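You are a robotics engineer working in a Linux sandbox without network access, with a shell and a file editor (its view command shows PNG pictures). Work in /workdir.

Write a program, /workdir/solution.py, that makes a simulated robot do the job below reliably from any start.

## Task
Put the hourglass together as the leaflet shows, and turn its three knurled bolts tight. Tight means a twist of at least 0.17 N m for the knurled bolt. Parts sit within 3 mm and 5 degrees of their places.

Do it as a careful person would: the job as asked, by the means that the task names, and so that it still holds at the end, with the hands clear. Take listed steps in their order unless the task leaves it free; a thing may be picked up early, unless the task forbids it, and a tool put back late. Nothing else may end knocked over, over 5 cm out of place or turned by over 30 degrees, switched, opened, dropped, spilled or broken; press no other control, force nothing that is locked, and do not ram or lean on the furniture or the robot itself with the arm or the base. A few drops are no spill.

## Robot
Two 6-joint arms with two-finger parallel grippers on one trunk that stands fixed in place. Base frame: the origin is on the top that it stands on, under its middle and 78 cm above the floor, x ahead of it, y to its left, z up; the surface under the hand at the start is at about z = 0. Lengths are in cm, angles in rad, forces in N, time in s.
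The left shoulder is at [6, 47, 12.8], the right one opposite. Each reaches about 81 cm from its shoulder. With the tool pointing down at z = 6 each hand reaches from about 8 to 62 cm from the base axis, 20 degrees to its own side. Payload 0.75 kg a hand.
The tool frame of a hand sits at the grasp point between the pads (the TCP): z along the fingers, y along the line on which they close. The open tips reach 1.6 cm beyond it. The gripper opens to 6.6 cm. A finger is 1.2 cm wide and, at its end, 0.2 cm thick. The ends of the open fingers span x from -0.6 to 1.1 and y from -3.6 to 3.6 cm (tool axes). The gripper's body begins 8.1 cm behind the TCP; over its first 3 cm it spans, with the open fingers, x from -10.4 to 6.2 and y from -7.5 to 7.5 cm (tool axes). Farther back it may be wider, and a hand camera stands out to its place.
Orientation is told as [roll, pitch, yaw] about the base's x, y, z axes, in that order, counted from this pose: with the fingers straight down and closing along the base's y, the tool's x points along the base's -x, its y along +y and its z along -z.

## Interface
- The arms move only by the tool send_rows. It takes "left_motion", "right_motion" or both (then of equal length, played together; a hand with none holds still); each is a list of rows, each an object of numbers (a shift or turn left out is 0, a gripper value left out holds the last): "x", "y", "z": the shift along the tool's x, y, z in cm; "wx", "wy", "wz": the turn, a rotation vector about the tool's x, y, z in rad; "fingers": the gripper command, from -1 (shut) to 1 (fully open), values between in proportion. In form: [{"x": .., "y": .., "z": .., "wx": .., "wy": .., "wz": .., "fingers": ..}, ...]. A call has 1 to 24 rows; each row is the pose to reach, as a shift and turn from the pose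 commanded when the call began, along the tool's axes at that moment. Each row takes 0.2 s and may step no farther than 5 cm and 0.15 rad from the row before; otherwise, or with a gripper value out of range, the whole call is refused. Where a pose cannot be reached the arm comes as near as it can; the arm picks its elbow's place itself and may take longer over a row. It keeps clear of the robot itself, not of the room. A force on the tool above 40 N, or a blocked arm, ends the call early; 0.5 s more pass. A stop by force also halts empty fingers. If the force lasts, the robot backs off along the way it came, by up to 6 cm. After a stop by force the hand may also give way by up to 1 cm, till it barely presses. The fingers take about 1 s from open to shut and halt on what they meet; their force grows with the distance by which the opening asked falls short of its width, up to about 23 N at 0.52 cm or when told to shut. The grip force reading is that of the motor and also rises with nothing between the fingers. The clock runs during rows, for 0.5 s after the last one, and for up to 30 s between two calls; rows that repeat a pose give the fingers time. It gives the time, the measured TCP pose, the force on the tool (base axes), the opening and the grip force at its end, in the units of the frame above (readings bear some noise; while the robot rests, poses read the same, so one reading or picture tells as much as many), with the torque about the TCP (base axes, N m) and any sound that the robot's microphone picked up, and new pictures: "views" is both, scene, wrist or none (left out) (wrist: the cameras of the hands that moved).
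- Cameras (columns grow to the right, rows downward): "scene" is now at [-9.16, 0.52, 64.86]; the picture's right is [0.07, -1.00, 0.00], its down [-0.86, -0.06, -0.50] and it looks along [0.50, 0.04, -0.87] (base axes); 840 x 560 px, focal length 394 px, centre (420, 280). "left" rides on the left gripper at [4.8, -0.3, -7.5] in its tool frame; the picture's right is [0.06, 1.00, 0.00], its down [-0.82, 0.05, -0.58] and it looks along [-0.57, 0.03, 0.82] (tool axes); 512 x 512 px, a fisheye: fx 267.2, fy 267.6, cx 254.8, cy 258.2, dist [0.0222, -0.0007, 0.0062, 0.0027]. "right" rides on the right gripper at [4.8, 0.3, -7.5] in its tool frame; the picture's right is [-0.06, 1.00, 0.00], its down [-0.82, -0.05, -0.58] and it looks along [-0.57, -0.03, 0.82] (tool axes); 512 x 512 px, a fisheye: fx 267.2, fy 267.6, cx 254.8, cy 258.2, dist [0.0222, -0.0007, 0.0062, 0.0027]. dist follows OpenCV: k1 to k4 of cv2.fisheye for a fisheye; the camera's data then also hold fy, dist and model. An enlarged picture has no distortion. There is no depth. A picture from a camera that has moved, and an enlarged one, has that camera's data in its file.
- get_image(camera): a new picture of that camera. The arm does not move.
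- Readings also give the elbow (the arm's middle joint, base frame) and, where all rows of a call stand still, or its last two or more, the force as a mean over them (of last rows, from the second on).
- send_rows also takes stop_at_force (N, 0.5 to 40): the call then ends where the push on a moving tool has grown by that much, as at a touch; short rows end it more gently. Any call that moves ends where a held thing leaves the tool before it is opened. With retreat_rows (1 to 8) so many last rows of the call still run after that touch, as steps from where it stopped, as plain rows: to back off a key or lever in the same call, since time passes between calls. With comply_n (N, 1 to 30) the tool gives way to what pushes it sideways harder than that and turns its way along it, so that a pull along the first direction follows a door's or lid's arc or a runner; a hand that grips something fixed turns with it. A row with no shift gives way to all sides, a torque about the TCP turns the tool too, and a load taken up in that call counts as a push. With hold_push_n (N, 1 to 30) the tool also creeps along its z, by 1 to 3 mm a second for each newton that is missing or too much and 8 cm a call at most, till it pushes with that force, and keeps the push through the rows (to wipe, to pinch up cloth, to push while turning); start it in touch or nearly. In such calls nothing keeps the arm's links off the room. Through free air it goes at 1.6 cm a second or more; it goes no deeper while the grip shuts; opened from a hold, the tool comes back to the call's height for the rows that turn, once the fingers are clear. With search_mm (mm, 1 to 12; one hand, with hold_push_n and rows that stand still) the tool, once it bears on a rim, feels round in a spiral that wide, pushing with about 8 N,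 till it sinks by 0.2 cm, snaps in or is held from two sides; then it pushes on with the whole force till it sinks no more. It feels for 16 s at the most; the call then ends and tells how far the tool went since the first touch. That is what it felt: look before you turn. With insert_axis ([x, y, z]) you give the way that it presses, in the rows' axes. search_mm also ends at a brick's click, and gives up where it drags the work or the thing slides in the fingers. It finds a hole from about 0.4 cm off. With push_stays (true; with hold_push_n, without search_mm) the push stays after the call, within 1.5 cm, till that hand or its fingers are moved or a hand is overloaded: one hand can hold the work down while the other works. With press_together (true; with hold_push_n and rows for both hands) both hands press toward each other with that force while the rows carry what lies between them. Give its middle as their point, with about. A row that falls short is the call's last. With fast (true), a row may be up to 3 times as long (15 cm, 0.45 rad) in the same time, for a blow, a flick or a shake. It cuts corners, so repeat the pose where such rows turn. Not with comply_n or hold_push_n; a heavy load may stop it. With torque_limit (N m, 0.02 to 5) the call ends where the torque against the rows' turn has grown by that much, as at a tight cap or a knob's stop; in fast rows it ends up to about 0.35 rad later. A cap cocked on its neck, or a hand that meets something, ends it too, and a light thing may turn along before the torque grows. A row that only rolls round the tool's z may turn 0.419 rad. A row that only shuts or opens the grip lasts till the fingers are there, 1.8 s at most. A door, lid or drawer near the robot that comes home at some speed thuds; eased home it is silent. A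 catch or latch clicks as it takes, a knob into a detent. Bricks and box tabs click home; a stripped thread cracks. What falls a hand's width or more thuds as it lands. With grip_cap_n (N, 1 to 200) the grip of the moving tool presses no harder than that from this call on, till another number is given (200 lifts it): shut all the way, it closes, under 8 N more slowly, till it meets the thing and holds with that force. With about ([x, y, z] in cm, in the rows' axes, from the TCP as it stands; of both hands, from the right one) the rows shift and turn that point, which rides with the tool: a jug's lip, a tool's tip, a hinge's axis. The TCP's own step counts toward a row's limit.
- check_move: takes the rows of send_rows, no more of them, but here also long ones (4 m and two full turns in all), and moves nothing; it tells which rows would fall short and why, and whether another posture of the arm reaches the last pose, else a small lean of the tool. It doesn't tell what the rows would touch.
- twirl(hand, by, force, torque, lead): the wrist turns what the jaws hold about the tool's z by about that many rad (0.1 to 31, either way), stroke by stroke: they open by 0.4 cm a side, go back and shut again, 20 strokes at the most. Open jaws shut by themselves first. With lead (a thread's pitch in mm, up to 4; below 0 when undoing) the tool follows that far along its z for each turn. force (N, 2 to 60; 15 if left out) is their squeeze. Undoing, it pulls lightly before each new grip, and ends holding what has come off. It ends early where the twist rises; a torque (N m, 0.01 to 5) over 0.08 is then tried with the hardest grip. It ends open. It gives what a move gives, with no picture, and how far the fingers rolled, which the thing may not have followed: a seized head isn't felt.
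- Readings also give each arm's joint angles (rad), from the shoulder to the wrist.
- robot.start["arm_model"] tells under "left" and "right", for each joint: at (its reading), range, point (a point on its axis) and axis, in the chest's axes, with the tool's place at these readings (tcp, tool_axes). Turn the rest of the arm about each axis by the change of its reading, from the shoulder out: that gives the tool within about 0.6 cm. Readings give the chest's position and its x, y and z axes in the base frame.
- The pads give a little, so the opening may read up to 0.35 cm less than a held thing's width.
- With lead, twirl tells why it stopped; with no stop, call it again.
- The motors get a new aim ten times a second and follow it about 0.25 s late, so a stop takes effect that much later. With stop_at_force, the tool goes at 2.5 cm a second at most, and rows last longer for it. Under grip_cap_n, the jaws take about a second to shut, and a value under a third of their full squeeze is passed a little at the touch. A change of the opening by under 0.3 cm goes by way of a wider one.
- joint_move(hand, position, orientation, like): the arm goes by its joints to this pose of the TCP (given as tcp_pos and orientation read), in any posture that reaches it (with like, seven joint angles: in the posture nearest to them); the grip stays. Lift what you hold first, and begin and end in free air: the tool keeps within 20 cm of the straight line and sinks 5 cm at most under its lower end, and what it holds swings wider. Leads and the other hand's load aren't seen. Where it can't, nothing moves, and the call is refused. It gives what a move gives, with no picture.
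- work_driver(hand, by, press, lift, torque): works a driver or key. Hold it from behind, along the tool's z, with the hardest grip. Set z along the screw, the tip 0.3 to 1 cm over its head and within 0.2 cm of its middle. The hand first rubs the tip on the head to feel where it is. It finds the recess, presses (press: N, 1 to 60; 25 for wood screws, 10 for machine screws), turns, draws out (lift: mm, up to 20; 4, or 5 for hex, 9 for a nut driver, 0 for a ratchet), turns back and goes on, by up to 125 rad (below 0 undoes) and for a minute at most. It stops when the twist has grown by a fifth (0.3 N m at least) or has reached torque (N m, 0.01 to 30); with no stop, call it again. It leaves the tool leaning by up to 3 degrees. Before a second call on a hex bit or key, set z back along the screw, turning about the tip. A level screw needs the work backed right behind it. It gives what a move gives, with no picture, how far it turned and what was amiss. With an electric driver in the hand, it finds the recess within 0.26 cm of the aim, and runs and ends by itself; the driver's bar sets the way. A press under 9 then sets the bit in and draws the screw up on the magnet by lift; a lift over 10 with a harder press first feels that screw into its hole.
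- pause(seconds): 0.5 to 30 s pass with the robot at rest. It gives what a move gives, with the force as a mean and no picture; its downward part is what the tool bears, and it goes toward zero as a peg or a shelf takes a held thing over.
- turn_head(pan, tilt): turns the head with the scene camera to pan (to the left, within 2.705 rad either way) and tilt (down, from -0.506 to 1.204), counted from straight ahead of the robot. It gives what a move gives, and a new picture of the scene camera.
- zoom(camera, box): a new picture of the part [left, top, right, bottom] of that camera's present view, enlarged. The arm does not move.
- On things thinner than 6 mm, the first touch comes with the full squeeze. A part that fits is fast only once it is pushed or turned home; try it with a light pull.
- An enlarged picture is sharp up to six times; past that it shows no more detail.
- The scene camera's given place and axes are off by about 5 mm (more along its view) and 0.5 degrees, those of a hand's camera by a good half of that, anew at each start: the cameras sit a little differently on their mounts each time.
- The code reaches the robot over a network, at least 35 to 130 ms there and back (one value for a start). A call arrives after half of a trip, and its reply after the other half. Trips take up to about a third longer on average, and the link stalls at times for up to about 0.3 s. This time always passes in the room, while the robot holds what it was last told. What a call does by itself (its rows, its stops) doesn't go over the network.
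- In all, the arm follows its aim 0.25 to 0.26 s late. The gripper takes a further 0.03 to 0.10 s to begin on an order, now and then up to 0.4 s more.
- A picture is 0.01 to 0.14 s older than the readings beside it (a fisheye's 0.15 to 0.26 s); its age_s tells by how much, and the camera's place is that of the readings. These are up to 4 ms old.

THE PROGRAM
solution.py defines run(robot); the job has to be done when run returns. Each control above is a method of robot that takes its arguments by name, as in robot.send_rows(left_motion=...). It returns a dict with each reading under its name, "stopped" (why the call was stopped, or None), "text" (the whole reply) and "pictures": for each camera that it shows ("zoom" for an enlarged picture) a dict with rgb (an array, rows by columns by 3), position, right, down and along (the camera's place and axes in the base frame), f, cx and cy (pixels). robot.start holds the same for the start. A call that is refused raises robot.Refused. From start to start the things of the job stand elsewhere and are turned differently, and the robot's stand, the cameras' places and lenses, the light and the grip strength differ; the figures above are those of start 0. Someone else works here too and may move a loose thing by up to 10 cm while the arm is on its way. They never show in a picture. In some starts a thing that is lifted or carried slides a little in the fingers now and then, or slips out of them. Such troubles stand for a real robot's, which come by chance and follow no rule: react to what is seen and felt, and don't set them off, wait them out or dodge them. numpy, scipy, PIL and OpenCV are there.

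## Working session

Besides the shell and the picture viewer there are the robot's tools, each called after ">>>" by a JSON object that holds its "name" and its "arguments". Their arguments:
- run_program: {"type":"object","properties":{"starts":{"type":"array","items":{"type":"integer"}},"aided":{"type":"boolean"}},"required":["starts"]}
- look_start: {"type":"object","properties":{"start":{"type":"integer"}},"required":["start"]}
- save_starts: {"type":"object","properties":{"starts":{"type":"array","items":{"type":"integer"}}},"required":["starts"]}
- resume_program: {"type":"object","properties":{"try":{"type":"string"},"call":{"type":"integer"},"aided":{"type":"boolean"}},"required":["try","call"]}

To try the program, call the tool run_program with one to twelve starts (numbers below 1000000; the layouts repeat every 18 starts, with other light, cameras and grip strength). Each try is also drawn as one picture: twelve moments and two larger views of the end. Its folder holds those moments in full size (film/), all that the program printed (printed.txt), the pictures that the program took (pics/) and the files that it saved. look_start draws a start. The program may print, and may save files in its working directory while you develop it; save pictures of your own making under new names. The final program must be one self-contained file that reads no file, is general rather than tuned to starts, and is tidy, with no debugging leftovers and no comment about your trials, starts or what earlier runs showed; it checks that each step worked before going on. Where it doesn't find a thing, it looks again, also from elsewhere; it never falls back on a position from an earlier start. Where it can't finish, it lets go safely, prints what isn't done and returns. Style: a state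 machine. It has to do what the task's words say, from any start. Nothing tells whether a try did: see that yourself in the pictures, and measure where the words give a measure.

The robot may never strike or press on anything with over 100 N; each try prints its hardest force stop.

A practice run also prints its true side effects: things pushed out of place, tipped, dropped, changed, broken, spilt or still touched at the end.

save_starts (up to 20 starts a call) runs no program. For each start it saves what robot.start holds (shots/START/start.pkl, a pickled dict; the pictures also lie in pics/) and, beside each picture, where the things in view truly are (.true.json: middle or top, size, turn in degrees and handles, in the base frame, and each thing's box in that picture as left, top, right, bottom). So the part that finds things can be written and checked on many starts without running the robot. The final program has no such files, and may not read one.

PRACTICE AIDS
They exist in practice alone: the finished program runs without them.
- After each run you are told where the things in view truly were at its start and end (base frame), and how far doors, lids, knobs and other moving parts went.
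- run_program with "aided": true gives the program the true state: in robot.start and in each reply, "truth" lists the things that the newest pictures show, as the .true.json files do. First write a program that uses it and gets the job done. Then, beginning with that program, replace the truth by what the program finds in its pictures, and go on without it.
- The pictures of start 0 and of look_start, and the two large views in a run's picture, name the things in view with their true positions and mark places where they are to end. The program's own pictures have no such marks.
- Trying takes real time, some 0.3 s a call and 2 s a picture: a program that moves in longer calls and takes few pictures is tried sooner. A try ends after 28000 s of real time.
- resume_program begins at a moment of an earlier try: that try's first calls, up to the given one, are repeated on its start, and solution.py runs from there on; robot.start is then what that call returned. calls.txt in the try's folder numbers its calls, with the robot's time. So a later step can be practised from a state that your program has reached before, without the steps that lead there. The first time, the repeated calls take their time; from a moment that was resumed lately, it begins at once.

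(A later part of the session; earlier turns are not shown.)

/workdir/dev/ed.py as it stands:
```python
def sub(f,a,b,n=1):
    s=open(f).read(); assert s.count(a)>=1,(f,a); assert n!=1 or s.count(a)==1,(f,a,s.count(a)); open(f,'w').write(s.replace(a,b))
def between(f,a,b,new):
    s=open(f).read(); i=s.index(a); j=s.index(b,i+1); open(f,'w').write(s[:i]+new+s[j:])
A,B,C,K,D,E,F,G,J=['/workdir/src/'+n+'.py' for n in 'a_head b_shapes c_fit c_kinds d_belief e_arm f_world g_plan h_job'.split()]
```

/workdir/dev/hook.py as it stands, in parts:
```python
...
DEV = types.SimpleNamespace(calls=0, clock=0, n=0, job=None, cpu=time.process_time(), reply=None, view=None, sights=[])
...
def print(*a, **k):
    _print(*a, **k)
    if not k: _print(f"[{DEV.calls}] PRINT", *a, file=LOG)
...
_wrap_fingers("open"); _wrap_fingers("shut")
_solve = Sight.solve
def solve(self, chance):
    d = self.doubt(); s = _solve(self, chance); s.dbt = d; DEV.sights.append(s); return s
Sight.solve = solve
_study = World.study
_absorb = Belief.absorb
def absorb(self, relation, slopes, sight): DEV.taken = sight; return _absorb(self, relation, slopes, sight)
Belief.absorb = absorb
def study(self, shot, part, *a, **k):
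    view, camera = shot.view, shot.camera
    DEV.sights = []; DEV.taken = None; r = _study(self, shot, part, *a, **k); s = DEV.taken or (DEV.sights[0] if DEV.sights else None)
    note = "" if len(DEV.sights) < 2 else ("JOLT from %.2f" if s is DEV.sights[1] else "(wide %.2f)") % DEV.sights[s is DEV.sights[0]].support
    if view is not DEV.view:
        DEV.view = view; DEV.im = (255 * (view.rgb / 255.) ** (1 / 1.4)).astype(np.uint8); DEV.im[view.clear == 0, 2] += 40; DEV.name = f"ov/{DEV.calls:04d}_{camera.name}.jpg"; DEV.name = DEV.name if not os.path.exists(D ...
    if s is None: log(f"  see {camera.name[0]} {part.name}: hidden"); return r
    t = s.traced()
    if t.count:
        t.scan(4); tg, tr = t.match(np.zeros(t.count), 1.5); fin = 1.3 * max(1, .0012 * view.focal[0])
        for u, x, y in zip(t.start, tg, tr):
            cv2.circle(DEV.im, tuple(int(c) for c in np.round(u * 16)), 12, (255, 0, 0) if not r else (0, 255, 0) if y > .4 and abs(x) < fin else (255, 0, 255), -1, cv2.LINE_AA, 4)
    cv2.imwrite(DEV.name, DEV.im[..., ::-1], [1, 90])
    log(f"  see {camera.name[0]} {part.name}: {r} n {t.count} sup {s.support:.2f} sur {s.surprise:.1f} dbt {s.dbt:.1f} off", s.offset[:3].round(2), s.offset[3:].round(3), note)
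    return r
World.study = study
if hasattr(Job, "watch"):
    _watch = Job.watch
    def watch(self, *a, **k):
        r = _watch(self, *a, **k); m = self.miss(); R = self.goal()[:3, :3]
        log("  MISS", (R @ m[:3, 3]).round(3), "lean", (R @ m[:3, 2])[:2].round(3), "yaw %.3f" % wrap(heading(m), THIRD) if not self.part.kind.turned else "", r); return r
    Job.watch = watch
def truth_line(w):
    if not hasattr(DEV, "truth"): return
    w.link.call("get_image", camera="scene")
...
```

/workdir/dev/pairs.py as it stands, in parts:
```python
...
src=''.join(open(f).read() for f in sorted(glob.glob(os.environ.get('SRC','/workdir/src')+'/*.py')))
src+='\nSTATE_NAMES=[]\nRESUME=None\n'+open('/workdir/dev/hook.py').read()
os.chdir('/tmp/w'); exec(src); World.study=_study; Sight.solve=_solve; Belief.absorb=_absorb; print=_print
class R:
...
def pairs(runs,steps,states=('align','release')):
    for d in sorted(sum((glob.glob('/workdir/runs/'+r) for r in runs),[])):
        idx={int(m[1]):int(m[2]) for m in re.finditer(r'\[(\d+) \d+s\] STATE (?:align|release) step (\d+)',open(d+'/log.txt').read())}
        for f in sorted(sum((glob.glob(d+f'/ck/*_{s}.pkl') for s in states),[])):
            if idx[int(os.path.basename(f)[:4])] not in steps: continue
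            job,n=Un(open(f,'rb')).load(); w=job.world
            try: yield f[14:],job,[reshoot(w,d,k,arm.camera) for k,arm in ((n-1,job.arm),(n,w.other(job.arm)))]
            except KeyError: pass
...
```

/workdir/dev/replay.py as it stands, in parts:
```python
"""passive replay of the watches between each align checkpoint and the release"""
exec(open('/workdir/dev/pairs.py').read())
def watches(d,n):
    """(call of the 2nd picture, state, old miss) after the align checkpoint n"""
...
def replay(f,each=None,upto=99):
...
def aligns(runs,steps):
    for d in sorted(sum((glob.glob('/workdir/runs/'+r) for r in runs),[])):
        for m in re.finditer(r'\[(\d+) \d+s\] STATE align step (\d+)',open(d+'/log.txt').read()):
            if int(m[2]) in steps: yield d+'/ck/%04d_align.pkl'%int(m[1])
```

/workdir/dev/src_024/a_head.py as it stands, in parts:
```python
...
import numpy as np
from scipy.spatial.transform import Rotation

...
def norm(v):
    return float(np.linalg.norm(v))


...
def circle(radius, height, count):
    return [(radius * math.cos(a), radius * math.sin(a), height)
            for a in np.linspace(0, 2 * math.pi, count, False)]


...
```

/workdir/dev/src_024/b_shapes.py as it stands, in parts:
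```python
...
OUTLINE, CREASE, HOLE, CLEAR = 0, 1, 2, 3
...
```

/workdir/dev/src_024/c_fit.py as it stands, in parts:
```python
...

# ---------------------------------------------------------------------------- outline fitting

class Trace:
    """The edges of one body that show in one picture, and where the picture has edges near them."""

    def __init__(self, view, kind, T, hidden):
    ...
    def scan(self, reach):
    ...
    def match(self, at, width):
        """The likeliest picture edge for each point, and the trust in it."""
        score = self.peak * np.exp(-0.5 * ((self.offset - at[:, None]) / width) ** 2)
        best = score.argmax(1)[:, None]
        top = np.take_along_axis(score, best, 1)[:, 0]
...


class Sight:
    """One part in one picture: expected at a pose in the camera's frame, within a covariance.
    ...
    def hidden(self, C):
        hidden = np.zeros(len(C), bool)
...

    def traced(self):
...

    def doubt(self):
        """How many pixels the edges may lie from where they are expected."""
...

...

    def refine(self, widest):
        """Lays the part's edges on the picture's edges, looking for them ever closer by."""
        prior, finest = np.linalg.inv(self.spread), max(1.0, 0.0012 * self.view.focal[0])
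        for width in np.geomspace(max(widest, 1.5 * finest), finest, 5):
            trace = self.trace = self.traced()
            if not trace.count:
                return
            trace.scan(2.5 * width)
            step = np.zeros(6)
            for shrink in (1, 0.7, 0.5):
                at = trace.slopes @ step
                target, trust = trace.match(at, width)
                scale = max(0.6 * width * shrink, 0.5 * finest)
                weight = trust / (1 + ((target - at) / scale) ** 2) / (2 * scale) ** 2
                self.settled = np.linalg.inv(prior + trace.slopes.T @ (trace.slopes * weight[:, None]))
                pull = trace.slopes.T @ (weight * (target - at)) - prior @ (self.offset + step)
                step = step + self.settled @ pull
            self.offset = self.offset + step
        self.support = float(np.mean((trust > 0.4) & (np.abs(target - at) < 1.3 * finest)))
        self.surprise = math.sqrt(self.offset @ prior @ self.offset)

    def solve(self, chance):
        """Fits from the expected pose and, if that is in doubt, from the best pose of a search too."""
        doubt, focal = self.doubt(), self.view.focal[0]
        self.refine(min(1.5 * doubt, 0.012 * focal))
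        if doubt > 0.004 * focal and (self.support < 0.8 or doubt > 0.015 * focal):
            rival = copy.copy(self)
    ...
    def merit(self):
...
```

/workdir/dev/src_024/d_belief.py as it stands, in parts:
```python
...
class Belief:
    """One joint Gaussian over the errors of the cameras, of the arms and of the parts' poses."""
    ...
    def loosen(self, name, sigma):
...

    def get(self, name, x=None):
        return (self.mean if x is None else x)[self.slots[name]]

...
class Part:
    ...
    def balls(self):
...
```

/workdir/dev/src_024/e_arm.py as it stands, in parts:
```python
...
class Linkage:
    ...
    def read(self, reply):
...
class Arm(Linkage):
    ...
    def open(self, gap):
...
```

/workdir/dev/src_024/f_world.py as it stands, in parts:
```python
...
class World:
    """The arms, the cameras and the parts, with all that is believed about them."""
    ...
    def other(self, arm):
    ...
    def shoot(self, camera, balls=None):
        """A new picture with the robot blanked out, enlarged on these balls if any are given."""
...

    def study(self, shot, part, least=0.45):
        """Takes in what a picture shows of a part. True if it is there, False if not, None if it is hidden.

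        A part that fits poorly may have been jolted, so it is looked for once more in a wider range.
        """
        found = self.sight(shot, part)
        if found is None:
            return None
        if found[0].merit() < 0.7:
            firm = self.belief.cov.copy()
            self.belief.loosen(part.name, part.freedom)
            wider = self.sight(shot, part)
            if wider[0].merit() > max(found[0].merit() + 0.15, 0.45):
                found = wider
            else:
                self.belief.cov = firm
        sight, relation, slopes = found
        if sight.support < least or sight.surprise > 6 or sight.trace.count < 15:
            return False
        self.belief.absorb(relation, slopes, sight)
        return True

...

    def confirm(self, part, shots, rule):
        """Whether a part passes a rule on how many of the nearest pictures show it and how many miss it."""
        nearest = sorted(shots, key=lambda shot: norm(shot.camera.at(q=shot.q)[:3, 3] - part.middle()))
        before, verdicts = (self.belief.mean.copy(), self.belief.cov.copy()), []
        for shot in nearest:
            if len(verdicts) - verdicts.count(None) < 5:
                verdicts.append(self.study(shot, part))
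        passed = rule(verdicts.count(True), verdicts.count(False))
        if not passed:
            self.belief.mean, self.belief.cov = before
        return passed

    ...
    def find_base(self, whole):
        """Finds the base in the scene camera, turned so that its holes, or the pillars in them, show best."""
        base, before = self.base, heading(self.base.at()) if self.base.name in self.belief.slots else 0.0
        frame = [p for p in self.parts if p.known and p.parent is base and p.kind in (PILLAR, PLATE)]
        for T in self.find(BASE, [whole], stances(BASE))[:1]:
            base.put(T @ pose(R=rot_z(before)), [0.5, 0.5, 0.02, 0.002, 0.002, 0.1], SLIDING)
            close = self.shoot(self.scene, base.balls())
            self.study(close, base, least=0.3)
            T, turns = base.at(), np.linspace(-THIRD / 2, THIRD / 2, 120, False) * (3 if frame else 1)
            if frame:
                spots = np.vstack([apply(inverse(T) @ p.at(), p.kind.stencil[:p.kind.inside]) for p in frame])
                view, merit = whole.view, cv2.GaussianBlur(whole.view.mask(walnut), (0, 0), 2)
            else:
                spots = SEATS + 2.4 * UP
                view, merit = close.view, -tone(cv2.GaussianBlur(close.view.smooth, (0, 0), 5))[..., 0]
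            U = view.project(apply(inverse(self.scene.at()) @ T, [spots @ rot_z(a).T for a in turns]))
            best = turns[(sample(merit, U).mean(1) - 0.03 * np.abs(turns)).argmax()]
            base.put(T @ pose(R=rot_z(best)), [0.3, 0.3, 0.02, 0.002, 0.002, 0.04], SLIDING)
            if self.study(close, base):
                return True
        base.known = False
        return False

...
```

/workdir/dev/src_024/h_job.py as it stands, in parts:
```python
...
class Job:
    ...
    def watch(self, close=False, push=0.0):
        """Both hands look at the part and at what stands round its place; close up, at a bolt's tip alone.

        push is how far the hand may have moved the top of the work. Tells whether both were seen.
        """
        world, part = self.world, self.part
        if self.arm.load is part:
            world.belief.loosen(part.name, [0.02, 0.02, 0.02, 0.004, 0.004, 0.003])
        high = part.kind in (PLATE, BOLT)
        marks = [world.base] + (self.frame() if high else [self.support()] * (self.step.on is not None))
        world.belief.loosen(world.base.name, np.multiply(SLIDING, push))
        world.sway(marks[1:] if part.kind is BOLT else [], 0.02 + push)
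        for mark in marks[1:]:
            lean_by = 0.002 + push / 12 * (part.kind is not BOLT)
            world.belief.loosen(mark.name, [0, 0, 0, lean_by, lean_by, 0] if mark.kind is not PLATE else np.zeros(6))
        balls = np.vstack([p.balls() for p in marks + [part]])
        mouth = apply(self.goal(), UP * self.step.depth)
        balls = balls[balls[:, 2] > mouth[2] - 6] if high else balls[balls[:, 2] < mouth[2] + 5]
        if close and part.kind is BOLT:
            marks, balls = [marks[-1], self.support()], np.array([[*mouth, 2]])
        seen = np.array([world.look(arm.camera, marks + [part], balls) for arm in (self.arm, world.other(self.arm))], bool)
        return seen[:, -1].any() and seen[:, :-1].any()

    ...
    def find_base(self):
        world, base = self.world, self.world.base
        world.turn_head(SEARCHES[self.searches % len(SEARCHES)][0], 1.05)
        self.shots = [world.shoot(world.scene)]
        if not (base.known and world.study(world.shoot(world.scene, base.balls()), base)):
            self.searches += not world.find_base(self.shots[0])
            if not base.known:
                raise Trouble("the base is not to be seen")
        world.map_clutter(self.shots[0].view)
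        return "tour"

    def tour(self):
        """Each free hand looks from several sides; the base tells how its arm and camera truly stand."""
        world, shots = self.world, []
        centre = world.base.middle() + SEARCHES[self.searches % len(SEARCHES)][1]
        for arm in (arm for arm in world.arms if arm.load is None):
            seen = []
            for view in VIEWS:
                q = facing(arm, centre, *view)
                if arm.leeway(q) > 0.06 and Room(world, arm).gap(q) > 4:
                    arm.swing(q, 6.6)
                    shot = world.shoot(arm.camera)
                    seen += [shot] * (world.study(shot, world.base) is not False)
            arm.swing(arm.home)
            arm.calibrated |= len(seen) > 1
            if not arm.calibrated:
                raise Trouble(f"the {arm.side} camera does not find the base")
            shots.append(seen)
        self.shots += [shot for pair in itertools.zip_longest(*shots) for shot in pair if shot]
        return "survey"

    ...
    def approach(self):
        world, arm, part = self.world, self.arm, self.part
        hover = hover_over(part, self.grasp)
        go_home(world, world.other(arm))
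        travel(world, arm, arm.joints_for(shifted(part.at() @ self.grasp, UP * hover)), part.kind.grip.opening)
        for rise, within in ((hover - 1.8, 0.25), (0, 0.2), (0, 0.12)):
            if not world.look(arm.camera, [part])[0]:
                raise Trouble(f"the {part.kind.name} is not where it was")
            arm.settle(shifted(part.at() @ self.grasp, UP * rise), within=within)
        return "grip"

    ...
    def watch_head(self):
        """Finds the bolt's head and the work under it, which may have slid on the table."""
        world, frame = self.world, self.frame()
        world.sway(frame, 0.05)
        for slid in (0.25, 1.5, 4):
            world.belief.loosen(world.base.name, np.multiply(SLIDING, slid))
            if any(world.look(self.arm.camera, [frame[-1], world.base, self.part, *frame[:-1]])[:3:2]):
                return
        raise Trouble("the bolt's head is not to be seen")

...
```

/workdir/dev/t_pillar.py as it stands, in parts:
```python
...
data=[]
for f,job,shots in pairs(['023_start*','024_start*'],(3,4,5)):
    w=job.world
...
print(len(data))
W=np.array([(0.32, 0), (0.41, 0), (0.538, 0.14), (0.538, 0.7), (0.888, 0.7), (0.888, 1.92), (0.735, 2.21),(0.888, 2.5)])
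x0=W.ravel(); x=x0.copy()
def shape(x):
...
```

View /tmp/a.png

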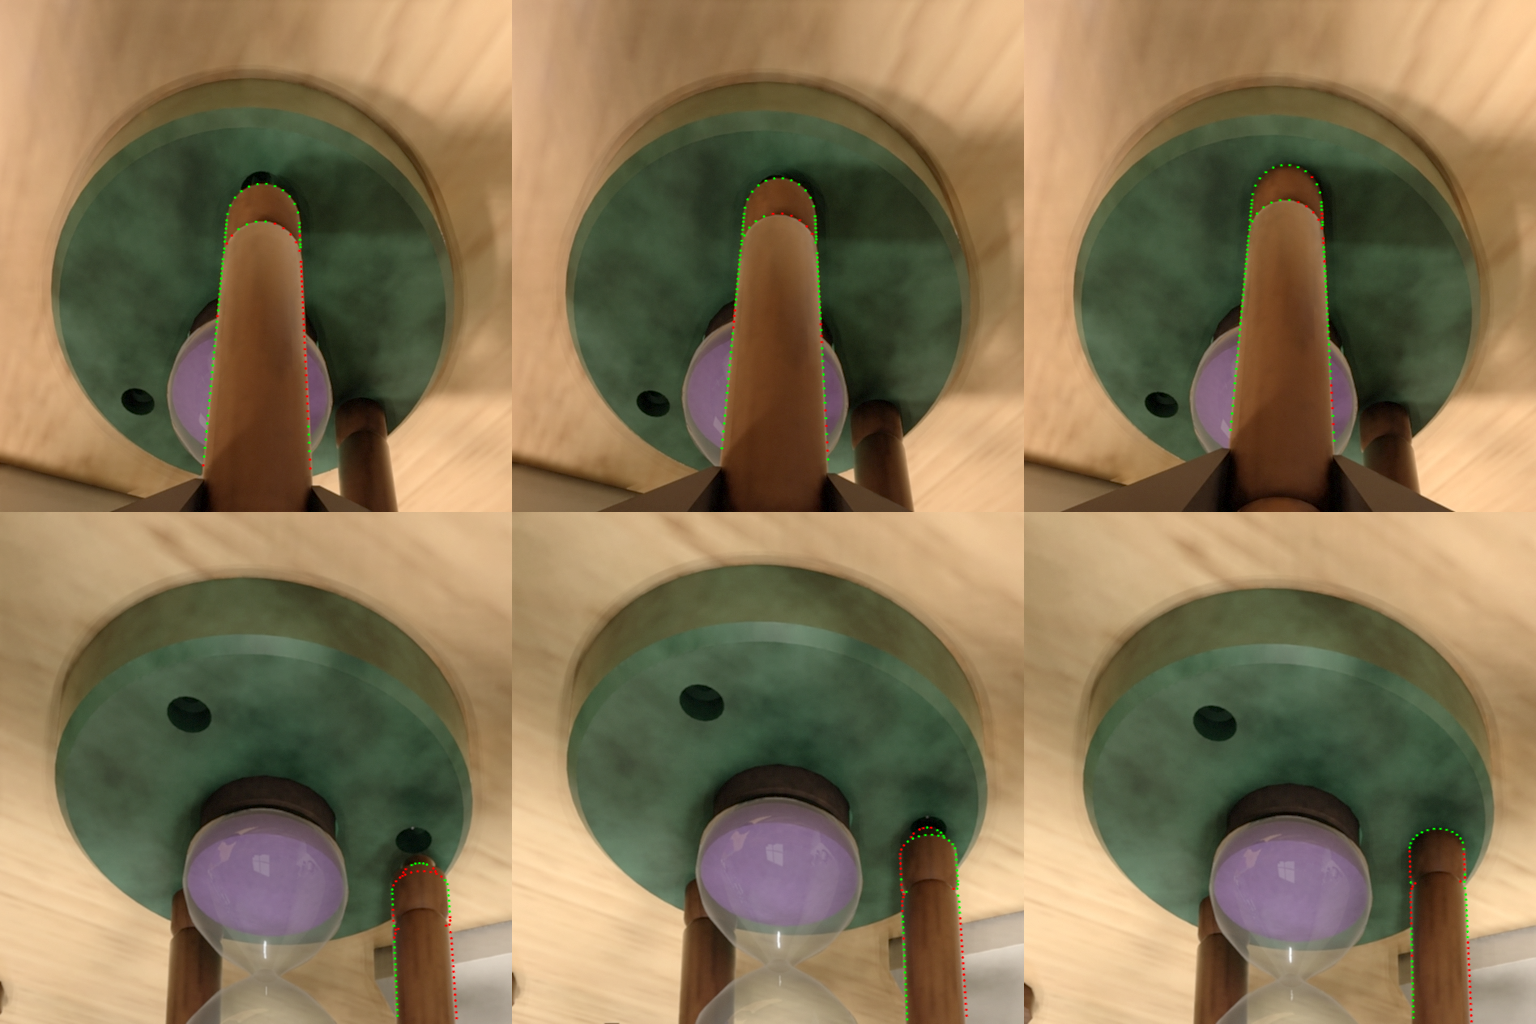

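```bash
cd /workdir; cat > dev/t_replay.py <<'E'
"""t_replay.py out.pkl steps: regression of the watches"""
exec(open('/workdir/dev/replay.py').read())
cv2.setNumThreads(1)
for a in sys.argv[3:]: exec(a)
steps=eval(sys.argv[2]); out={}
for f in aligns(['023_start*','024_start*'],steps):
    try: job,rows,end=replay(f,upto=8)
    except KeyError as e: continue
    d=os.path.dirname(os.path.dirname(f)); out[f[14:]]=(job.index,rows,end if len(watches(d,int(os.path.basename(f)[:4]))[0])<=8 else None)
pickle.dump(out,open(sys.argv[1],'wb'))
E
cat > dev/t_cmp.py <<'E'
import pickle,sys,numpy as np
np.set_printoptions(precision=3,suppress=True,linewidth=190)
for name in sys.argv[1:]:
    out=pickle.load(open(name,'rb')); print(name)
    for kind,steps in (('ring',(0,2)),('glass',(1,)),('pillar',(3,4,5)),('plate',(6,)),('bolt',(7,8,9))):
        sel={k:v for k,v in out.items() if v[0] in steps}
        if not sel: continue
        last=np.array([v[1][-1][3] for v in sel.values() if v[2]=='release' and v[1]]); jumps=np.array([r[4] for v in sel.values() for r in v[1]])
        xy=np.linalg.norm(last[:,:2],axis=1)
        print(f'  {kind:7} n {len(last)} xy',np.percentile(xy,(50,75,90,100)),'z',np.percentile(last[:,2],(0,10,50,90,100)),'jumps',np.percentile(jumps,(50,75,90,97,100)),'>0.3:',(jumps>0.3).sum(),'unseen',sum(not r[6] for v in sel.values() for r in v[1]))
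        if len(sys.argv)==2 or name==sys.argv[-1]: print('     ',[(k[:11]+k[-15:-10],r[0],round(r[4],2)) for k,v in sel.items() for r in v[1] if r[4]>0.3][:24])
E
export OMP_NUM_THREADS=1 OPENBLAS_NUM_THREADS=1
(SRC=/workdir/dev/src_024 python3 dev/t_replay.py /tmp/b_a.pkl "(3,4,5,1)" &  time SRC=/workdir/dev/src_024 python3 dev/t_replay.py /tmp/b_b.pkl "(0,2,6,7,8,9)"; wait); python3 dev/t_cmp.py /tmp/b_a.pkl;  python3 dev/t_cmp.py /tmp/b_b.pkl
```

```text
/tmp/b_a.pkl
  glass   n 20 xy [0.11  0.12  0.122 0.136] z [-0.041 -0.04  -0.031 -0.012  0.002] jumps [0.01  0.043 0.12  0.227 0.266] >0.3: 0 unseen 0
      []
  pillar  n 57 xy [0.05  0.068 0.197 0.535] z [-0.418 -0.067  0.003  0.03   0.12 ] jumps [0.026 0.078 0.332 0.925 1.696] >0.3: 35 unseen 0
      [('023_start10/0270', 273, 0.33), ('023_start3//0171', 176, 0.33), ('023_start3//0270', 274, 0.38), ('023_start4//0246', 260, 0.4), ('023_start4//0246', 264, 1.27), ('023_start4//0246', 277, 0.54), ('023_start4//0246', 279, 1.21), ('023_start4//0246', 287, 0.93), ('023_start4//0246', 299, 0.87), ('023_start4//0392', 408, 0.64), ('023_start6//0213', 236, 0.44), ('023_start6//0258', 275, 0.35), ('024_start18/0426', 429, 0.45), ('024_start20/0271', 321, 0.38), ('024_start22/0214', 229, 1.7), ('024_start22/0214', 232, 0.71), ('024_start22/0214', 251, 1.49), ('024_start22/0214', 254, 0.46), ('024_start22/0214', 262, 1.32), ('024_start22/0214', 273, 0.32), ('024_start22/0384', 410, 1.67), ('024_start22/0384', 414, 0.99), ('024_start22/0384', 438, 1.37), ('024_start23/0248', 264, 0.57)]
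/tmp/b_b.pkl
  ring    n 40 xy [0.069 0.076 0.087 0.108] z [-0.045 -0.034 -0.     0.076  0.141] jumps [0.007 0.013 0.028 0.144 0.258] >0.3: 0 unseen 0
      []
  plate   n 20 xy [0.294 0.331 0.36  0.431] z [-0.07   0.019  0.072  0.104  0.128] jumps [0.019 0.163 0.254 0.292 0.371] >0.3: 2 unseen 0
      [('024_start18/0518', 532, 0.37), ('024_start25/0358', 373, 0.34)]
  bolt    n 60 xy [0.078 0.124 0.171 0.256] z [-0.164 -0.091  0.502  0.711  0.841] jumps [0.02  0.035 0.062 0.194 5.081] >0.3: 6 unseen 1
      [('023_start10/0361', 364, 0.46), ('023_start10/0361', 373, 0.47), ('023_start10/0478', 486, 5.08), ('023_start10/0478', 492, 0.95), ('023_start10/0478', 496, 0.49), ('024_start20/0396', 408, 0.3)]
real	8m52.946s
user	10m46.270s
sys	0m2.081s
```

```bash
cd /workdir; python3 - <<'E'
exec(open('dev/ed.py').read())
between(C,'    def refine(self, widest):','    def solve(self, chance):','''    def refine(self, widest):
        """Lays the part's edges on the picture's edges, looking for them ever closer by.

        Glare makes a whole outline look wider or narrower, so that is solved for too, as a seventh number.
        """
        finest, step = max(1.0, 0.0012 * self.view.focal[0]), np.zeros(7)
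        prior = block_diag(np.linalg.inv(self.spread), 1 / (SWELL * finest) ** 2)
        for width in np.geomspace(max(widest, 2.2 * finest), finest, 5):
            trace = self.trace = self.traced()
            if not trace.count:
                return
            trace.scan(2.5 * width + 1)
            slopes, step[:6] = np.c_[trace.slopes, trace.sort == OUTLINE], 0
            for shrink in (1, 0.7, 0.5):
                at = slopes @ step
                target, trust = trace.match(at, width)
                scale = max(0.6 * width * shrink, 0.5 * finest)
                weight = trust / (1 + ((target - at) / scale) ** 2) / (2 * scale) ** 2
                settled = np.linalg.inv(prior + slopes.T @ (slopes * weight[:, None]))
                step += settled @ (slopes.T @ (weight * (target - at)) - prior @ (np.r_[self.offset, 0] + step))
            self.offset, self.settled = self.offset + step[:6], settled[:6, :6]
        self.support = float(np.mean((trust > 0.4) & (np.abs(target - at) < 1.3 * finest)))
        self.surprise = math.sqrt(self.offset @ prior[:6, :6] @ self.offset)
        self.swell = step[6]

''')
sub(C,'''# ---------------------------------------------------------------------------- outline fitting
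''','''# ---------------------------------------------------------------------------- outline fitting

SWELL = 0.6

''')
sub(A,'from scipy.spatial','from scipy.linalg import block_diag\nfrom scipy.spatial')
between(F,'    def study(self, shot, part, least=0.45):','    def confirm(self','''    def take_in(self, shots, part, least):
        """Fits a part to pictures in turn. Gives the merits of the fits, and for each picture
        True if the part is there, False if it is not and None if it would be hidden."""
        merits, verdicts = [], []
        for shot in shots:
            found = self.sight(shot, part)
            if found is None:
                verdicts.append(None)
                continue
            sight, relation, slopes = found
            merits.append(sight.merit())
            verdicts.append(sight.support >= least and sight.surprise <= 6 and sight.trace.count >= 15)
            if verdicts[-1]:
                self.belief.absorb(relation, slopes, sight)
        return merits, verdicts

    def study(self, part, *shots, least=0.45):
        """Takes in what pictures show of a part. True if it is there, False if not, None if it is hidden.

        A part that fits poorly may have been jolted, so it is looked for once more in a wider range,
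        at one pose that suits all of the pictures.
        """
        before = self.belief.saved()
        merits, verdicts = self.take_in(shots, part, least)
        if min(merits, default=1) < 0.7:
            options = [(max(sum(merits) + 0.15, 0.45), verdicts, self.belief.saved())]
            for order in itertools.permutations(shots):
                self.belief.restore(before)
                self.belief.loosen(part.name, part.freedom)
                merits, verdicts = self.take_in(order, part, least)
                options += [(sum(merits), verdicts, self.belief.saved())] * any(verdicts)
            _, verdicts, best = max(options, key=lambda option: option[0])
            self.belief.restore(best)
        return any(verdicts) if set(verdicts) != {None} else None

    def look(self, cameras, parts, balls=None):
        shots = [self.shoot(camera, balls) for camera in cameras]
        return [self.study(part, *shots) for part in parts]

''')
sub(F,'before, verdicts = (self.belief.mean.copy(), self.belief.cov.copy()), []','before, verdicts = self.belief.saved(), []')
sub(F,'self.belief.mean, self.belief.cov = before','self.belief.restore(before)')
sub(F,'self.study(shot, part))','self.study(part, shot))')
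sub(F,'self.study(close, base, least=0.3)','self.study(base, close, least=0.3)')
sub(F,'self.study(close, base):','self.study(base, close):')
sub(D,'''    def get(self, name, x=None):''','''    def saved(self):
        return self.mean.copy(), self.cov.copy()

    def restore(self, saved):
        self.mean, self.cov = saved[0].copy(), saved[1].copy()

    def get(self, name, x=None):''')
sub(J,'''        seen = np.array([world.look(arm.camera, marks + [part], balls) for arm in (self.arm, world.other(self.arm))], bool)
        return seen[:, -1].any() and seen[:, :-1].any()''','''        seen = world.look([self.arm.camera, world.other(self.arm).camera], marks + [part], balls)
        return seen[-1] and any(seen[:-1])''')
sub(J,'world.study(world.shoot(world.scene, base.balls()), base)','world.study(base, world.shoot(world.scene, base.balls()))')
sub(J,'world.study(shot, world.base)','world.study(world.base, shot)',2)
sub(J,'world.look(arm.camera, [part])','world.look([arm.camera], [part])',3)
sub(J,'world.look(self.arm.camera, [frame','world.look([self.arm.camera], [frame')
sub(K,'''(0.41, 0), (0.538, 0.14), (0.538, 0.7), (0.888, 0.7), (0.888, 1.92), (0.735, 2.21),
                    (0.888, 2.5)]''','''(0.42, 0), (0.538, 0.12), (0.538, 0.7), (0.886, 0.7), (0.886, 1.89), (0.73, 2.21),
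                    (0.886, 2.5)]''')
# hooks
H='dev/hook.py'
between(H,'_solve = Sight.solve','if hasattr(Job, "watch"):','''_solve = Sight.solve
def solve(self, chance):
    d = self.doubt(); s = _solve(self, chance); s.dbt = d; DEV.sights.append(s); return s
Sight.solve = solve
_study, _take_in, _absorb = World.study, World.take_in, Belief.absorb
def take_in(self, shots, part, least):
    DEV.sights = []; r = _take_in(self, shots, part, least); it = iter(DEV.sights)
    DEV.trials.append((sum(r[0]), [(sh, v, None if v is None else next(it)) for sh, v in zip(shots, r[1])], self.belief.mean.copy())); return r
World.take_in = take_in
DEV.ims = {}
def study(self, part, *shots, **k):
    DEV.trials = []; r = _study(self, part, *shots, **k)
    i = [np.array_equal(t[2], self.belief.mean) for t in DEV.trials].index(True)
    note = "" if len(DEV.trials) < 2 else ("JOLT " if i else "") + "(" + " | ".join(" ".join(sh.camera.name[0] + ("-" if s is None else "%.2f" % s.support) for sh, v, s in t[1]) for t in DEV.trials) + ")"
    for shot, v, s in DEV.trials[i][1]:
        view, camera = shot.view, shot.camera
        if s is None: log(f"  see {camera.name[0]} {part.name}: hidden"); continue
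        t = s.traced()
        if DEV.draw:
            if DEV.ims.get(camera.name, [0])[0] is not view:
                im = (255 * (view.rgb / 255.) ** (1 / 1.4)).astype(np.uint8); im[view.clear == 0, 2] += 40; name = f"ov/{DEV.calls - (len(shots) == 2 and shot is shots[0]):04d}_{camera.name}.jpg"
                DEV.ims[camera.name] = view, im, name if not os.path.exists(name) else name[:-4] + f"_{len(os.listdir('ov'))}.jpg"
            _, im, name = DEV.ims[camera.name]
            if t.count:
                t.scan(4); at = getattr(s, "swell", 0) * (t.sort == OUTLINE); tg, tr = t.match(at, 1.5); fin = 1.3 * max(1, .0012 * view.focal[0])
                for u, x, y in zip(t.start, tg - at, tr):
                    cv2.circle(im, tuple(int(c) for c in np.round(u * 16)), 12, (255, 0, 0) if not v else (0, 255, 0) if y > .4 and abs(x) < fin else (255, 0, 255), -1, cv2.LINE_AA, 4)
            cv2.imwrite(name, im[..., ::-1], [1, 90])
        log(f"  see {camera.name[0]} {part.name}: {v} n {t.count} sup {s.support:.2f} sur {s.surprise:.1f} dbt {s.dbt:.1f} sw {getattr(s, 'swell', 0):.1f} off", s.offset[:3].round(2), s.offset[3:].round(3), note); note = ""
    return r
World.study = study; DEV.draw = True
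''')
sub('dev/pairs.py','World.study=_study; Sight.solve=_solve; Belief.absorb=_absorb; print=_print','DEV.draw=False; print=_print; log=lambda *a:None')
E
cat > /tmp/r1.py <<'E'
exec(open('/workdir/dev/replay.py').read())
cv2.setNumThreads(1)
for a in sys.argv[3:]: exec(a)
def log(*a):
    if 'base' not in a[0] or 'JOLT' in str(a[-1]): print(DEV.k,*a)
job,rows,end=replay('/workdir/runs/'+sys.argv[1]+'_align.pkl',upto=int(sys.argv[2]),each=lambda j,r:print('    old',r[1],r[2]))
E
export OMP_NUM_THREADS=1; python3 /tmp/r1.py 024_start22/ck/0214 6
```

```text
218   see l pillar 3: True n 102 sup 0.85 sur 0.6 dbt 1.7 sw 0.9 off [0.   0.01 0.01] [-0.001 -0.001 -0.   ] (l0.85 r0.68 | l0.85 r0.67 | r0.86 l0.74)
218   see r pillar 3: True n 73 sup 0.68 sur 1.9 dbt 1.1 sw -0.5 off [-0.04  0.01 -0.04] [-0.     0.001  0.001] 
218   MISS [-0.014  0.078  1.659] lean [ 0.004 -0.001]  True
    old align [-0.05   0.052  1.641  0.01   0.018]
223   see l pillar 3: True n 102 sup 0.91 sur 0.5 dbt 1.7 sw 0.8 off [0.01 0.   0.01] [-0.001 -0.001 -0.   ] 
223   see r pillar 3: True n 84 sup 0.79 sur 1.2 dbt 1.1 sw -0.9 off [-0.01 -0.01 -0.04] [0.    0.002 0.001] 
223   MISS [0.057 0.016 0.935] lean [ 0.008 -0.009]  True
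    old centre [0.074 0.011 0.917 0.003 0.003]
229   see l pillar 3: True n 102 sup 0.92 sur 1.0 dbt 1.7 sw 0.8 off [-0.02  0.02 -0.01] [ 0.001  0.002 -0.   ] (l0.92 r0.68 | l0.91 r0.71 | r0.80 l0.43)
229   see r pillar 3: True n 79 sup 0.68 sur 0.8 dbt 1.0 sw -0.6 off [-0.01 -0.   -0.03] [0.    0.001 0.001] 
229   MISS [-0.025  0.032  0.054] lean [ 0.019 -0.021]  True
    old enter [ 1.176  1.004  0.575 -0.07  -0.099]
232   see r base 1: True n 165 sup 0.84 sur 1.5 dbt 9.8 sw 0.1 off [-0.24 -0.19  0.01] [-0.    -0.     0.057] JOLT (l0.57 r0.19 | l0.78 r0.84 | r0.84 l0.79)
232   see r pillar 3: True n 83 sup 0.90 sur 0.8 dbt 13.7 sw -0.7 off [-0.02  0.17 -0.06] [0.029 0.017 0.   ] JOLT (l0.18 r0.02 | l0.88 r0.82 | r0.90 l0.88)
232   see l pillar 3: True n 104 sup 0.88 sur 2.3 dbt 8.7 sw 0.7 off [ 0.   -0.05  0.04] [ 0.012 -0.011 -0.006] 
232   MISS [-0.558 -0.431  0.863] lean [0.083 0.035]  True
    old peck [ 0.378  0.316  1.847  0.017 -0.019]
251   see r pillar 3: True n 71 sup 0.77 sur 0.4 dbt 11.8 sw -0.7 off [ 0.07  0.1  -0.03] [ 0.007 -0.002  0.   ] JOLT (l0.17 r0.75 | l0.75 r0.64 | r0.77 l0.83)
251   see l pillar 3: True n 84 sup 0.83 sur 1.6 dbt 9.7 sw 0.4 off [-0.15 -0.19  0.23] [-0.033  0.025 -0.001] 
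251   MISS [-1.394 -0.97  -0.533] lean [0.153 0.035]  True
    old enter [-0.153 -0.116  0.187  0.062 -0.031]
254   see r pillar 3: True n 73 sup 0.77 sur 1.0 dbt 12.0 sw -0.8 off [-0.12  0.05 -0.15] [ 0.001  0.041 -0.   ] JOLT (l0.57 r0.29 | l0.95 r0.70 | r0.77 l0.98)
254   see l pillar 3: True n 84 sup 0.98 sur 1.3 dbt 9.3 sw 0.5 off [ 0.06  0.09 -0.16] [ 0.035 -0.024 -0.001] 
254   MISS [-1.361 -1.036 -1.05 ] lean [0.095 0.033]  True
    old insert [-0.886 -0.717  0.367  0.08   0.017]
```

```bash
cd /workdir; export OMP_NUM_THREADS=1 OPENBLAS_NUM_THREADS=1; rm -rf /tmp/src_t; cp -r src /tmp/src_t
(SRC=/tmp/src_t python3 dev/t_replay.py /tmp/n_a.pkl "(3,4,5,1)"; SRC=/tmp/src_t python3 dev/t_replay.py /tmp/n_a2.pkl "(3,4,5,1)" SWELL=1.2 ) > /tmp/o1.txt 2>&1 &
SRC=/tmp/src_t python3 dev/t_replay.py /tmp/n_b.pkl "(0,2,6,7,8,9)" > /tmp/o2.txt 2>&1 &
python3 - <<'E'
import re,glob,collections,numpy as np
np.set_printoptions(precision=1,suppress=True,linewidth=190)
F=collections.defaultdict(list); big=[]
for f in sorted(glob.glob('/workdir/runs/02[34]_start*/log.txt')):
    st=None
    for l in open(f):
        m=re.match(r'\[(\d+) \d+s\] STATE (\w+) step (\d+)',l)
        if m: st,step=m[2],int(m[3]); continue
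        m=re.match(r'\[(\d+) \d+s\]   inch .* F (-?[\d.]+)',l) or re.match(r'\[(\d+) \d+s\]   move .* F \[\s*\S+\s+\S+\s+(-?[\d.]+)\s*\]',l)
        if m:
            kind='ring glass ring pillar pillar pillar plate bolt bolt bolt'.split()[step]
            F[st,kind if st in('centre','enter','insert','feed','peck','release') else ''].append(float(m[2]))
            if float(m[2])>6.5 and 'start22' not in f: big.append((f[14:25],int(m[1]),st,kind,float(m[2])))
for k,v in sorted(F.items()): print(k,len(v),np.percentile(v,(0,1,10,50,90,99,100)))
print(big)
E
```

```text
('align', '') 305 [-3.6 -2.8 -1.5  0.2  1.5  2.4  9.4]
('approach', '') 946 [-3.4 -2.7 -1.5  0.6  1.8  3.1  8.6]
('carry', '') 419 [-4.9 -3.9 -2.6 -0.3  1.1  1.8  2.6]
('centre', 'bolt') 430 [-4.8 -3.5 -2.6 -0.8  0.8  1.7  2.4]
('centre', 'glass') 135 [-3.6 -3.3 -2.1 -0.6  0.7  1.4  1.8]
('centre', 'pillar') 646 [-2.9 -2.5 -1.7  0.2  6.8 23.6 26.3]
('centre', 'plate') 93 [-3.  -2.8 -1.9 -0.4  0.9  1.8  1.9]
('centre', 'ring') 205 [-2.6 -1.9 -1.1  0.3  1.5  2.   2.5]
('enter', 'bolt') 211 [-4.  -3.3 -2.5 -0.8  0.7  1.6  1.9]
('enter', 'glass') 86 [-2.9 -2.9 -1.8 -0.3  0.9  2.8  3.6]
('enter', 'pillar') 419 [-2.4 -2.  -0.9  0.7  6.8 25.6 27.3]
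('enter', 'plate') 71 [-1.7 -1.5 -0.9  0.4  2.   7.7  8.3]
('enter', 'ring') 167 [-1.6 -1.4 -0.4  0.7  1.8  3.6  6.2]
('feed', 'bolt') 165 [-2.4 -2.2 -1.3  0.3  1.2  1.9  2.1]
('grip', '') 213 [-4.1 -3.5 -2.9 -1.9 -0.7  0.1  0.7]
('insert', 'bolt') 169 [-2.2 -1.8 -0.6  0.4  1.9 12.5 13.4]
('insert', 'glass') 21 [-1.5 -1.2 -0.2  1.6  4.2  5.5  5.7]
('insert', 'pillar') 95 [-3.2 -1.3 -0.2  3.5  8.7 23.8 26.1]
('insert', 'plate') 70 [-0.3 -0.2  1.9  6.   9.9 13.6 14. ]
('insert', 'ring') 63 [-1.1 -0.7  0.6  4.1 12.  15.9 16.6]
('inspect', '') 100 [-3.1 -2.6 -1.7  0.6  1.9  3.   3. ]
('judge', '') 60 [-3.2 -3.  -2.7 -1.8  1.   1.7  1.8]
('peck', 'bolt') 1 [-4.1 -4.1 -4.1 -4.1 -4.1 -4.1 -4.1]
('peck', 'glass') 8 [-2.9 -2.9 -2.7 -1.7 -0.5  0.   0.1]
('peck', 'pillar') 149 [-3.2 -3.  -2.1 -0.4  4.2 14.1 17.1]
('peck', 'plate') 7 [-1.4 -1.4 -1.3 -1.   0.8  1.8  1.9]
('peck', 'ring') 22 [-2.8 -2.7 -2.1 -0.5  0.5  1.2  1.2]
('reach_head', '') 196 [-3.4 -3.2 -2.4 -0.8  1.2  2.2  2.7]
('recover', '') 46 [-4.4 -4.1 -3.2 -1.8  0.6  1.8  2.3]
('release', 'bolt') 60 [-2.8 -2.7 -2.4 -1.   0.8  1.5  1.6]
('release', 'glass') 21 [-2.7 -2.6 -2.2 -1.4 -0.2  0.1  0.2]
('release', 'pillar') 62 [-2.9 -2.8 -2.4 -1.4  0.2  1.6  2.1]
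('release', 'plate') 20 [-2.5 -2.5 -2.2 -1.2 -0.2 -0.1 -0.1]
('release', 'ring') 42 [-3.2 -3.  -2.3 -1.3 -0.4  0.1  0.2]
('spin', '') 601 [-3.  -2.7 -1.6 -0.1  1.2  2.2  3.1]
('tighten', '') 183 [-2.4 -2.2 -1.3 -0.1  1.6  2.5  2.8]
('tour', '') 473 [-3.5 -3.4 -2.6 -1.1  1.9  2.7  2.9]
[('023_start1/', 59, 'insert', 'ring', 6.9), ('023_start1/', 60, 'insert', 'ring', 8.2), ('023_start1/', 61, 'insert', 'ring', 11.2), ('023_start1/', 372, 'approach', 'plate', 6.7), ('023_start1/', 409, 'insert', 'plate', 6.7), ('023_start10', 199, 'insert', 'pillar', 6.9), ('023_start10', 200, 'insert', 'pillar', 11.8), ('023_start10', 201, 'insert', 'pillar', 12.5), ('023_start10', 202, 'insert', 'pillar', 12.1), ('023_start10', 338, 'insert', 'plate', 7.6), ('023_start10', 443, 'insert', 'bolt', 12.6), ('023_start10', 444, 'insert', 'bolt', 12.4), ('023_start10', 445, 'insert', 'bolt', 12.0), ('023_start10', 446, 'insert', 'bolt', 13.4), ('023_start10', 480, 'align', 'bolt', 9.4), ('023_start10', 634, 'insert', 'bolt', 8.3), ('023_start10', 635, 'insert', 'bolt', 8.7), ('023_start10', 636, 'insert', 'bolt', 11.1), ('023_start12', 302, 'approach', 'plate', 8.4), ('023_start12', 326, 'insert', 'plate', 7.4), ('023_start12', 327, 'insert', 'plate', 7.1), ('023_start12', 328, 'insert', 'plate', 11.0), ('023_start13', 350, 'insert', 'plate', 6.7), ('023_start3/', 64, 'insert', 'ring', 6.7), ('023_start3/', 329, 'insert', 'plate', 8.8), ('023_start4/', 267, 'centre', 'pillar', 6.6), ('023_start4/', 268, 'enter', 'pillar', 9.3), ('023_start4/', 269, 'enter', 'pillar', 9.1), ('023_start4/', 270, 'enter', 'pillar', 9.5), ('023_start4/', 271, 'enter', 'pillar', 8.9), ('023_start4/', 272, 'enter', 'pillar', 10.6), ('023_start4/', 273, 'enter', 'pillar', 12.0), ('023_start4/', 274, 'enter', 'pillar',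 12.8), ('023_start4/', 275, 'enter', 'pillar', 14.5), ('023_start4/', 280, 'centre', 'pillar', 13.7), ('023_start4/', 281, 'centre', 'pillar', 16.2), ('023_start4/', 282, 'centre', 'pillar', 13.7), ('023_start4/', 283, 'centre', 'pillar', 16.2), ('023_start4/', 284, 'centre', 'pillar', 14.1), ('023_start4/', 285, 'centre', 'pillar', 10.4), ('023_start4/', 288, 'centre', 'pillar', 7.8), ('023_start4/', 289, 'centre', 'pillar', 11.1), ('023_start4/', 292, 'centre', 'pillar', 7.2), ('023_start4/', 293, 'centre', 'pillar', 8.2), ('023_start4/', 295, 'enter', 'pillar', 13.6), ('023_start4/', 296, 'enter', 'pillar', 14.1), ('023_start4/', 297, 'enter', 'pillar', 15.6), ('023_start4/', 300, 'peck', 'pillar', 9.2), ('023_start4/', 301, 'peck', 'pillar', 9.4), ('023_start4/', 367, 'insert', 'pillar', 7.5), ('023_start4/', 406, 'enter', 'pillar', 7.4), ('023_start4/', 523, 'insert', 'plate', 9.9), ('023_start4/', 524, 'insert', 'plate', 9.9), ('023_start4/', 676, 'insert', 'bolt', 8.3), ('023_start6/', 63, 'insert', 'ring', 12.0), ('023_start6/', 64, 'insert', 'ring', 13.9), ('023_start6/', 65, 'insert', 'ring', 15.3), ('023_start6/', 392, 'insert', 'plate', 7.4), ('023_start6/', 393, 'insert', 'plate', 7.8), ('023_start6/', 394, 'insert', 'plate', 11.4), ('023_start6/', 567, 'insert', 'bolt', 7.2), ('023_start8/', 325, 'insert', 'plate', 7.3), ('024_start18', 65, 'insert', 'ring', 10.0), ('024_start18', 66, 'insert', 'ring', 11.8), ('024_start18', 362, 'insert', 'pillar', 9.0), ('024_start18', 549, 'enter', 'plate', 7.5), ('024_start18', 550, 'enter', 'plate', 6.6), ('024_start18', 551, 'enter', 'plate', 8.3), ('024_start18', 557, 'insert', 'plate', 9.4), ('024_start20', 295, 'enter', 'pillar', 6.7), ('024_start20', 296, 'enter', 'pillar', 10.1), ('024_start20', 319, 'insert', 'pillar',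 11.1), ('024_start20', 370, 'insert', 'plate', 6.7), ('024_start20', 371, 'insert', 'plate', 8.1), ('024_start20', 372, 'insert', 'plate', 8.2), ('024_start23', 267, 'centre', 'pillar', 7.4), ('024_start23', 268, 'centre', 'pillar', 10.3), ('024_start23', 269, 'centre', 'pillar', 11.5), ('024_start23', 270, 'centre', 'pillar', 16.6), ('024_start23', 271, 'centre', 'pillar', 15.8), ('024_start23', 272, 'centre', 'pillar', 17.1), ('024_start23', 273, 'centre', 'pillar', 18.3), ('024_start23', 274, 'centre', 'pillar', 20.5), ('024_start23', 277, 'centre', 'pillar', 20.1), ('024_start23', 278, 'centre', 'pillar', 20.7), ('024_start23', 279, 'centre', 'pillar', 20.0), ('024_start23', 280, 'enter', 'pillar', 19.1), ('024_start23', 281, 'enter', 'pillar', 20.8), ('024_start23', 282, 'enter', 'pillar', 20.7), ('024_start23', 285, 'peck', 'pillar', 13.4), ('024_start23', 286, 'peck', 'pillar', 10.4), ('024_start23', 287, 'peck', 'pillar', 9.8), ('024_start23', 288, 'peck', 'pillar', 9.2), ('024_start23', 313, 'enter', 'pillar', 7.0), ('024_start23', 351, 'centre', 'pillar', 9.3), ('024_start23', 352, 'centre', 'pillar', 11.0), ('024_start23', 353, 'centre', 'pillar', 12.0), ('024_start23', 354, 'centre', 'pillar', 13.0), ('024_start23', 355, 'centre', 'pillar', 15.1), ('024_start23', 358, 'centre', 'pillar', 13.6), ('024_start23', 359, 'centre', 'pillar', 13.8), ('024_start23', 363, 'enter', 'pillar', 12.7), ('024_start23', 364, 'enter', 'pillar', 14.2), ('024_start23', 365, 'enter', 'pillar', 13.8), ('024_start23', 368, 'insert', 'pillar', 9.0), ('024_start23', 481, 'insert', 'plate', 9.1), ('024_start23', 482, 'insert', 'plate', 13.4), ('024_start23', 483, 'insert', 'plate', 10.0), ('024_start25', 66, 'insert', 'ring', 9.3), ('024_start25', 67, 'insert', 'ring', 10.5), ('024_start25',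 68, 'insert', 'ring', 10.1), ('024_start25', 250, 'insert', 'pillar', 7.6), ('024_start25', 292, 'insert', 'pillar', 7.0), ('024_start28', 311, 'insert', 'plate', 7.0), ('024_start29', 64, 'insert', 'ring', 14.3), ('024_start29', 65, 'insert', 'ring', 15.4), ('024_start29', 66, 'insert', 'ring', 13.5), ('024_start29', 328, 'approach', 'plate', 8.6), ('024_start31', 323, 'insert', 'plate', 8.1), ('024_start31', 324, 'insert', 'plate', 14.0), ('024_start31', 325, 'insert', 'plate', 9.6), ('024_start32', 227, 'insert', 'pillar', 8.2), ('024_start32', 228, 'insert', 'pillar', 9.0), ('024_start33', 62, 'insert', 'ring', 10.4), ('024_start33', 63, 'insert', 'ring', 16.6), ('024_start33', 233, 'insert', 'pillar', 7.9), ('024_start33', 234, 'insert', 'pillar', 9.1), ('024_start33', 324, 'insert', 'plate', 7.4), ('024_start33', 326, 'insert', 'plate', 9.5), ('024_start34', 314, 'enter', 'pillar', 7.3), ('024_start34', 359, 'insert', 'plate', 6.7), ('024_start34', 360, 'insert', 'plate', 12.8), ('024_start34', 361, 'insert', 'plate', 12.3), ('024_start35', 84, 'insert', 'ring', 7.4), ('024_start35', 85, 'insert', 'ring', 7.8), ('024_start35', 469, 'enter', 'pillar', 9.1), ('024_start35', 501, 'enter', 'pillar', 8.9), ('024_start35', 586, 'enter', 'pillar', 9.1), ('024_start35', 606, 'enter', 'pillar', 7.3), ('024_start35', 607, 'enter', 'pillar', 10.0), ('024_start35', 661, 'enter', 'pillar', 7.9), ('024_start35', 679, 'enter', 'pillar', 6.8), ('024_start35', 796, 'insert', 'plate', 8.7), ('024_start35', 797, 'insert', 'plate', 7.4)]
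```

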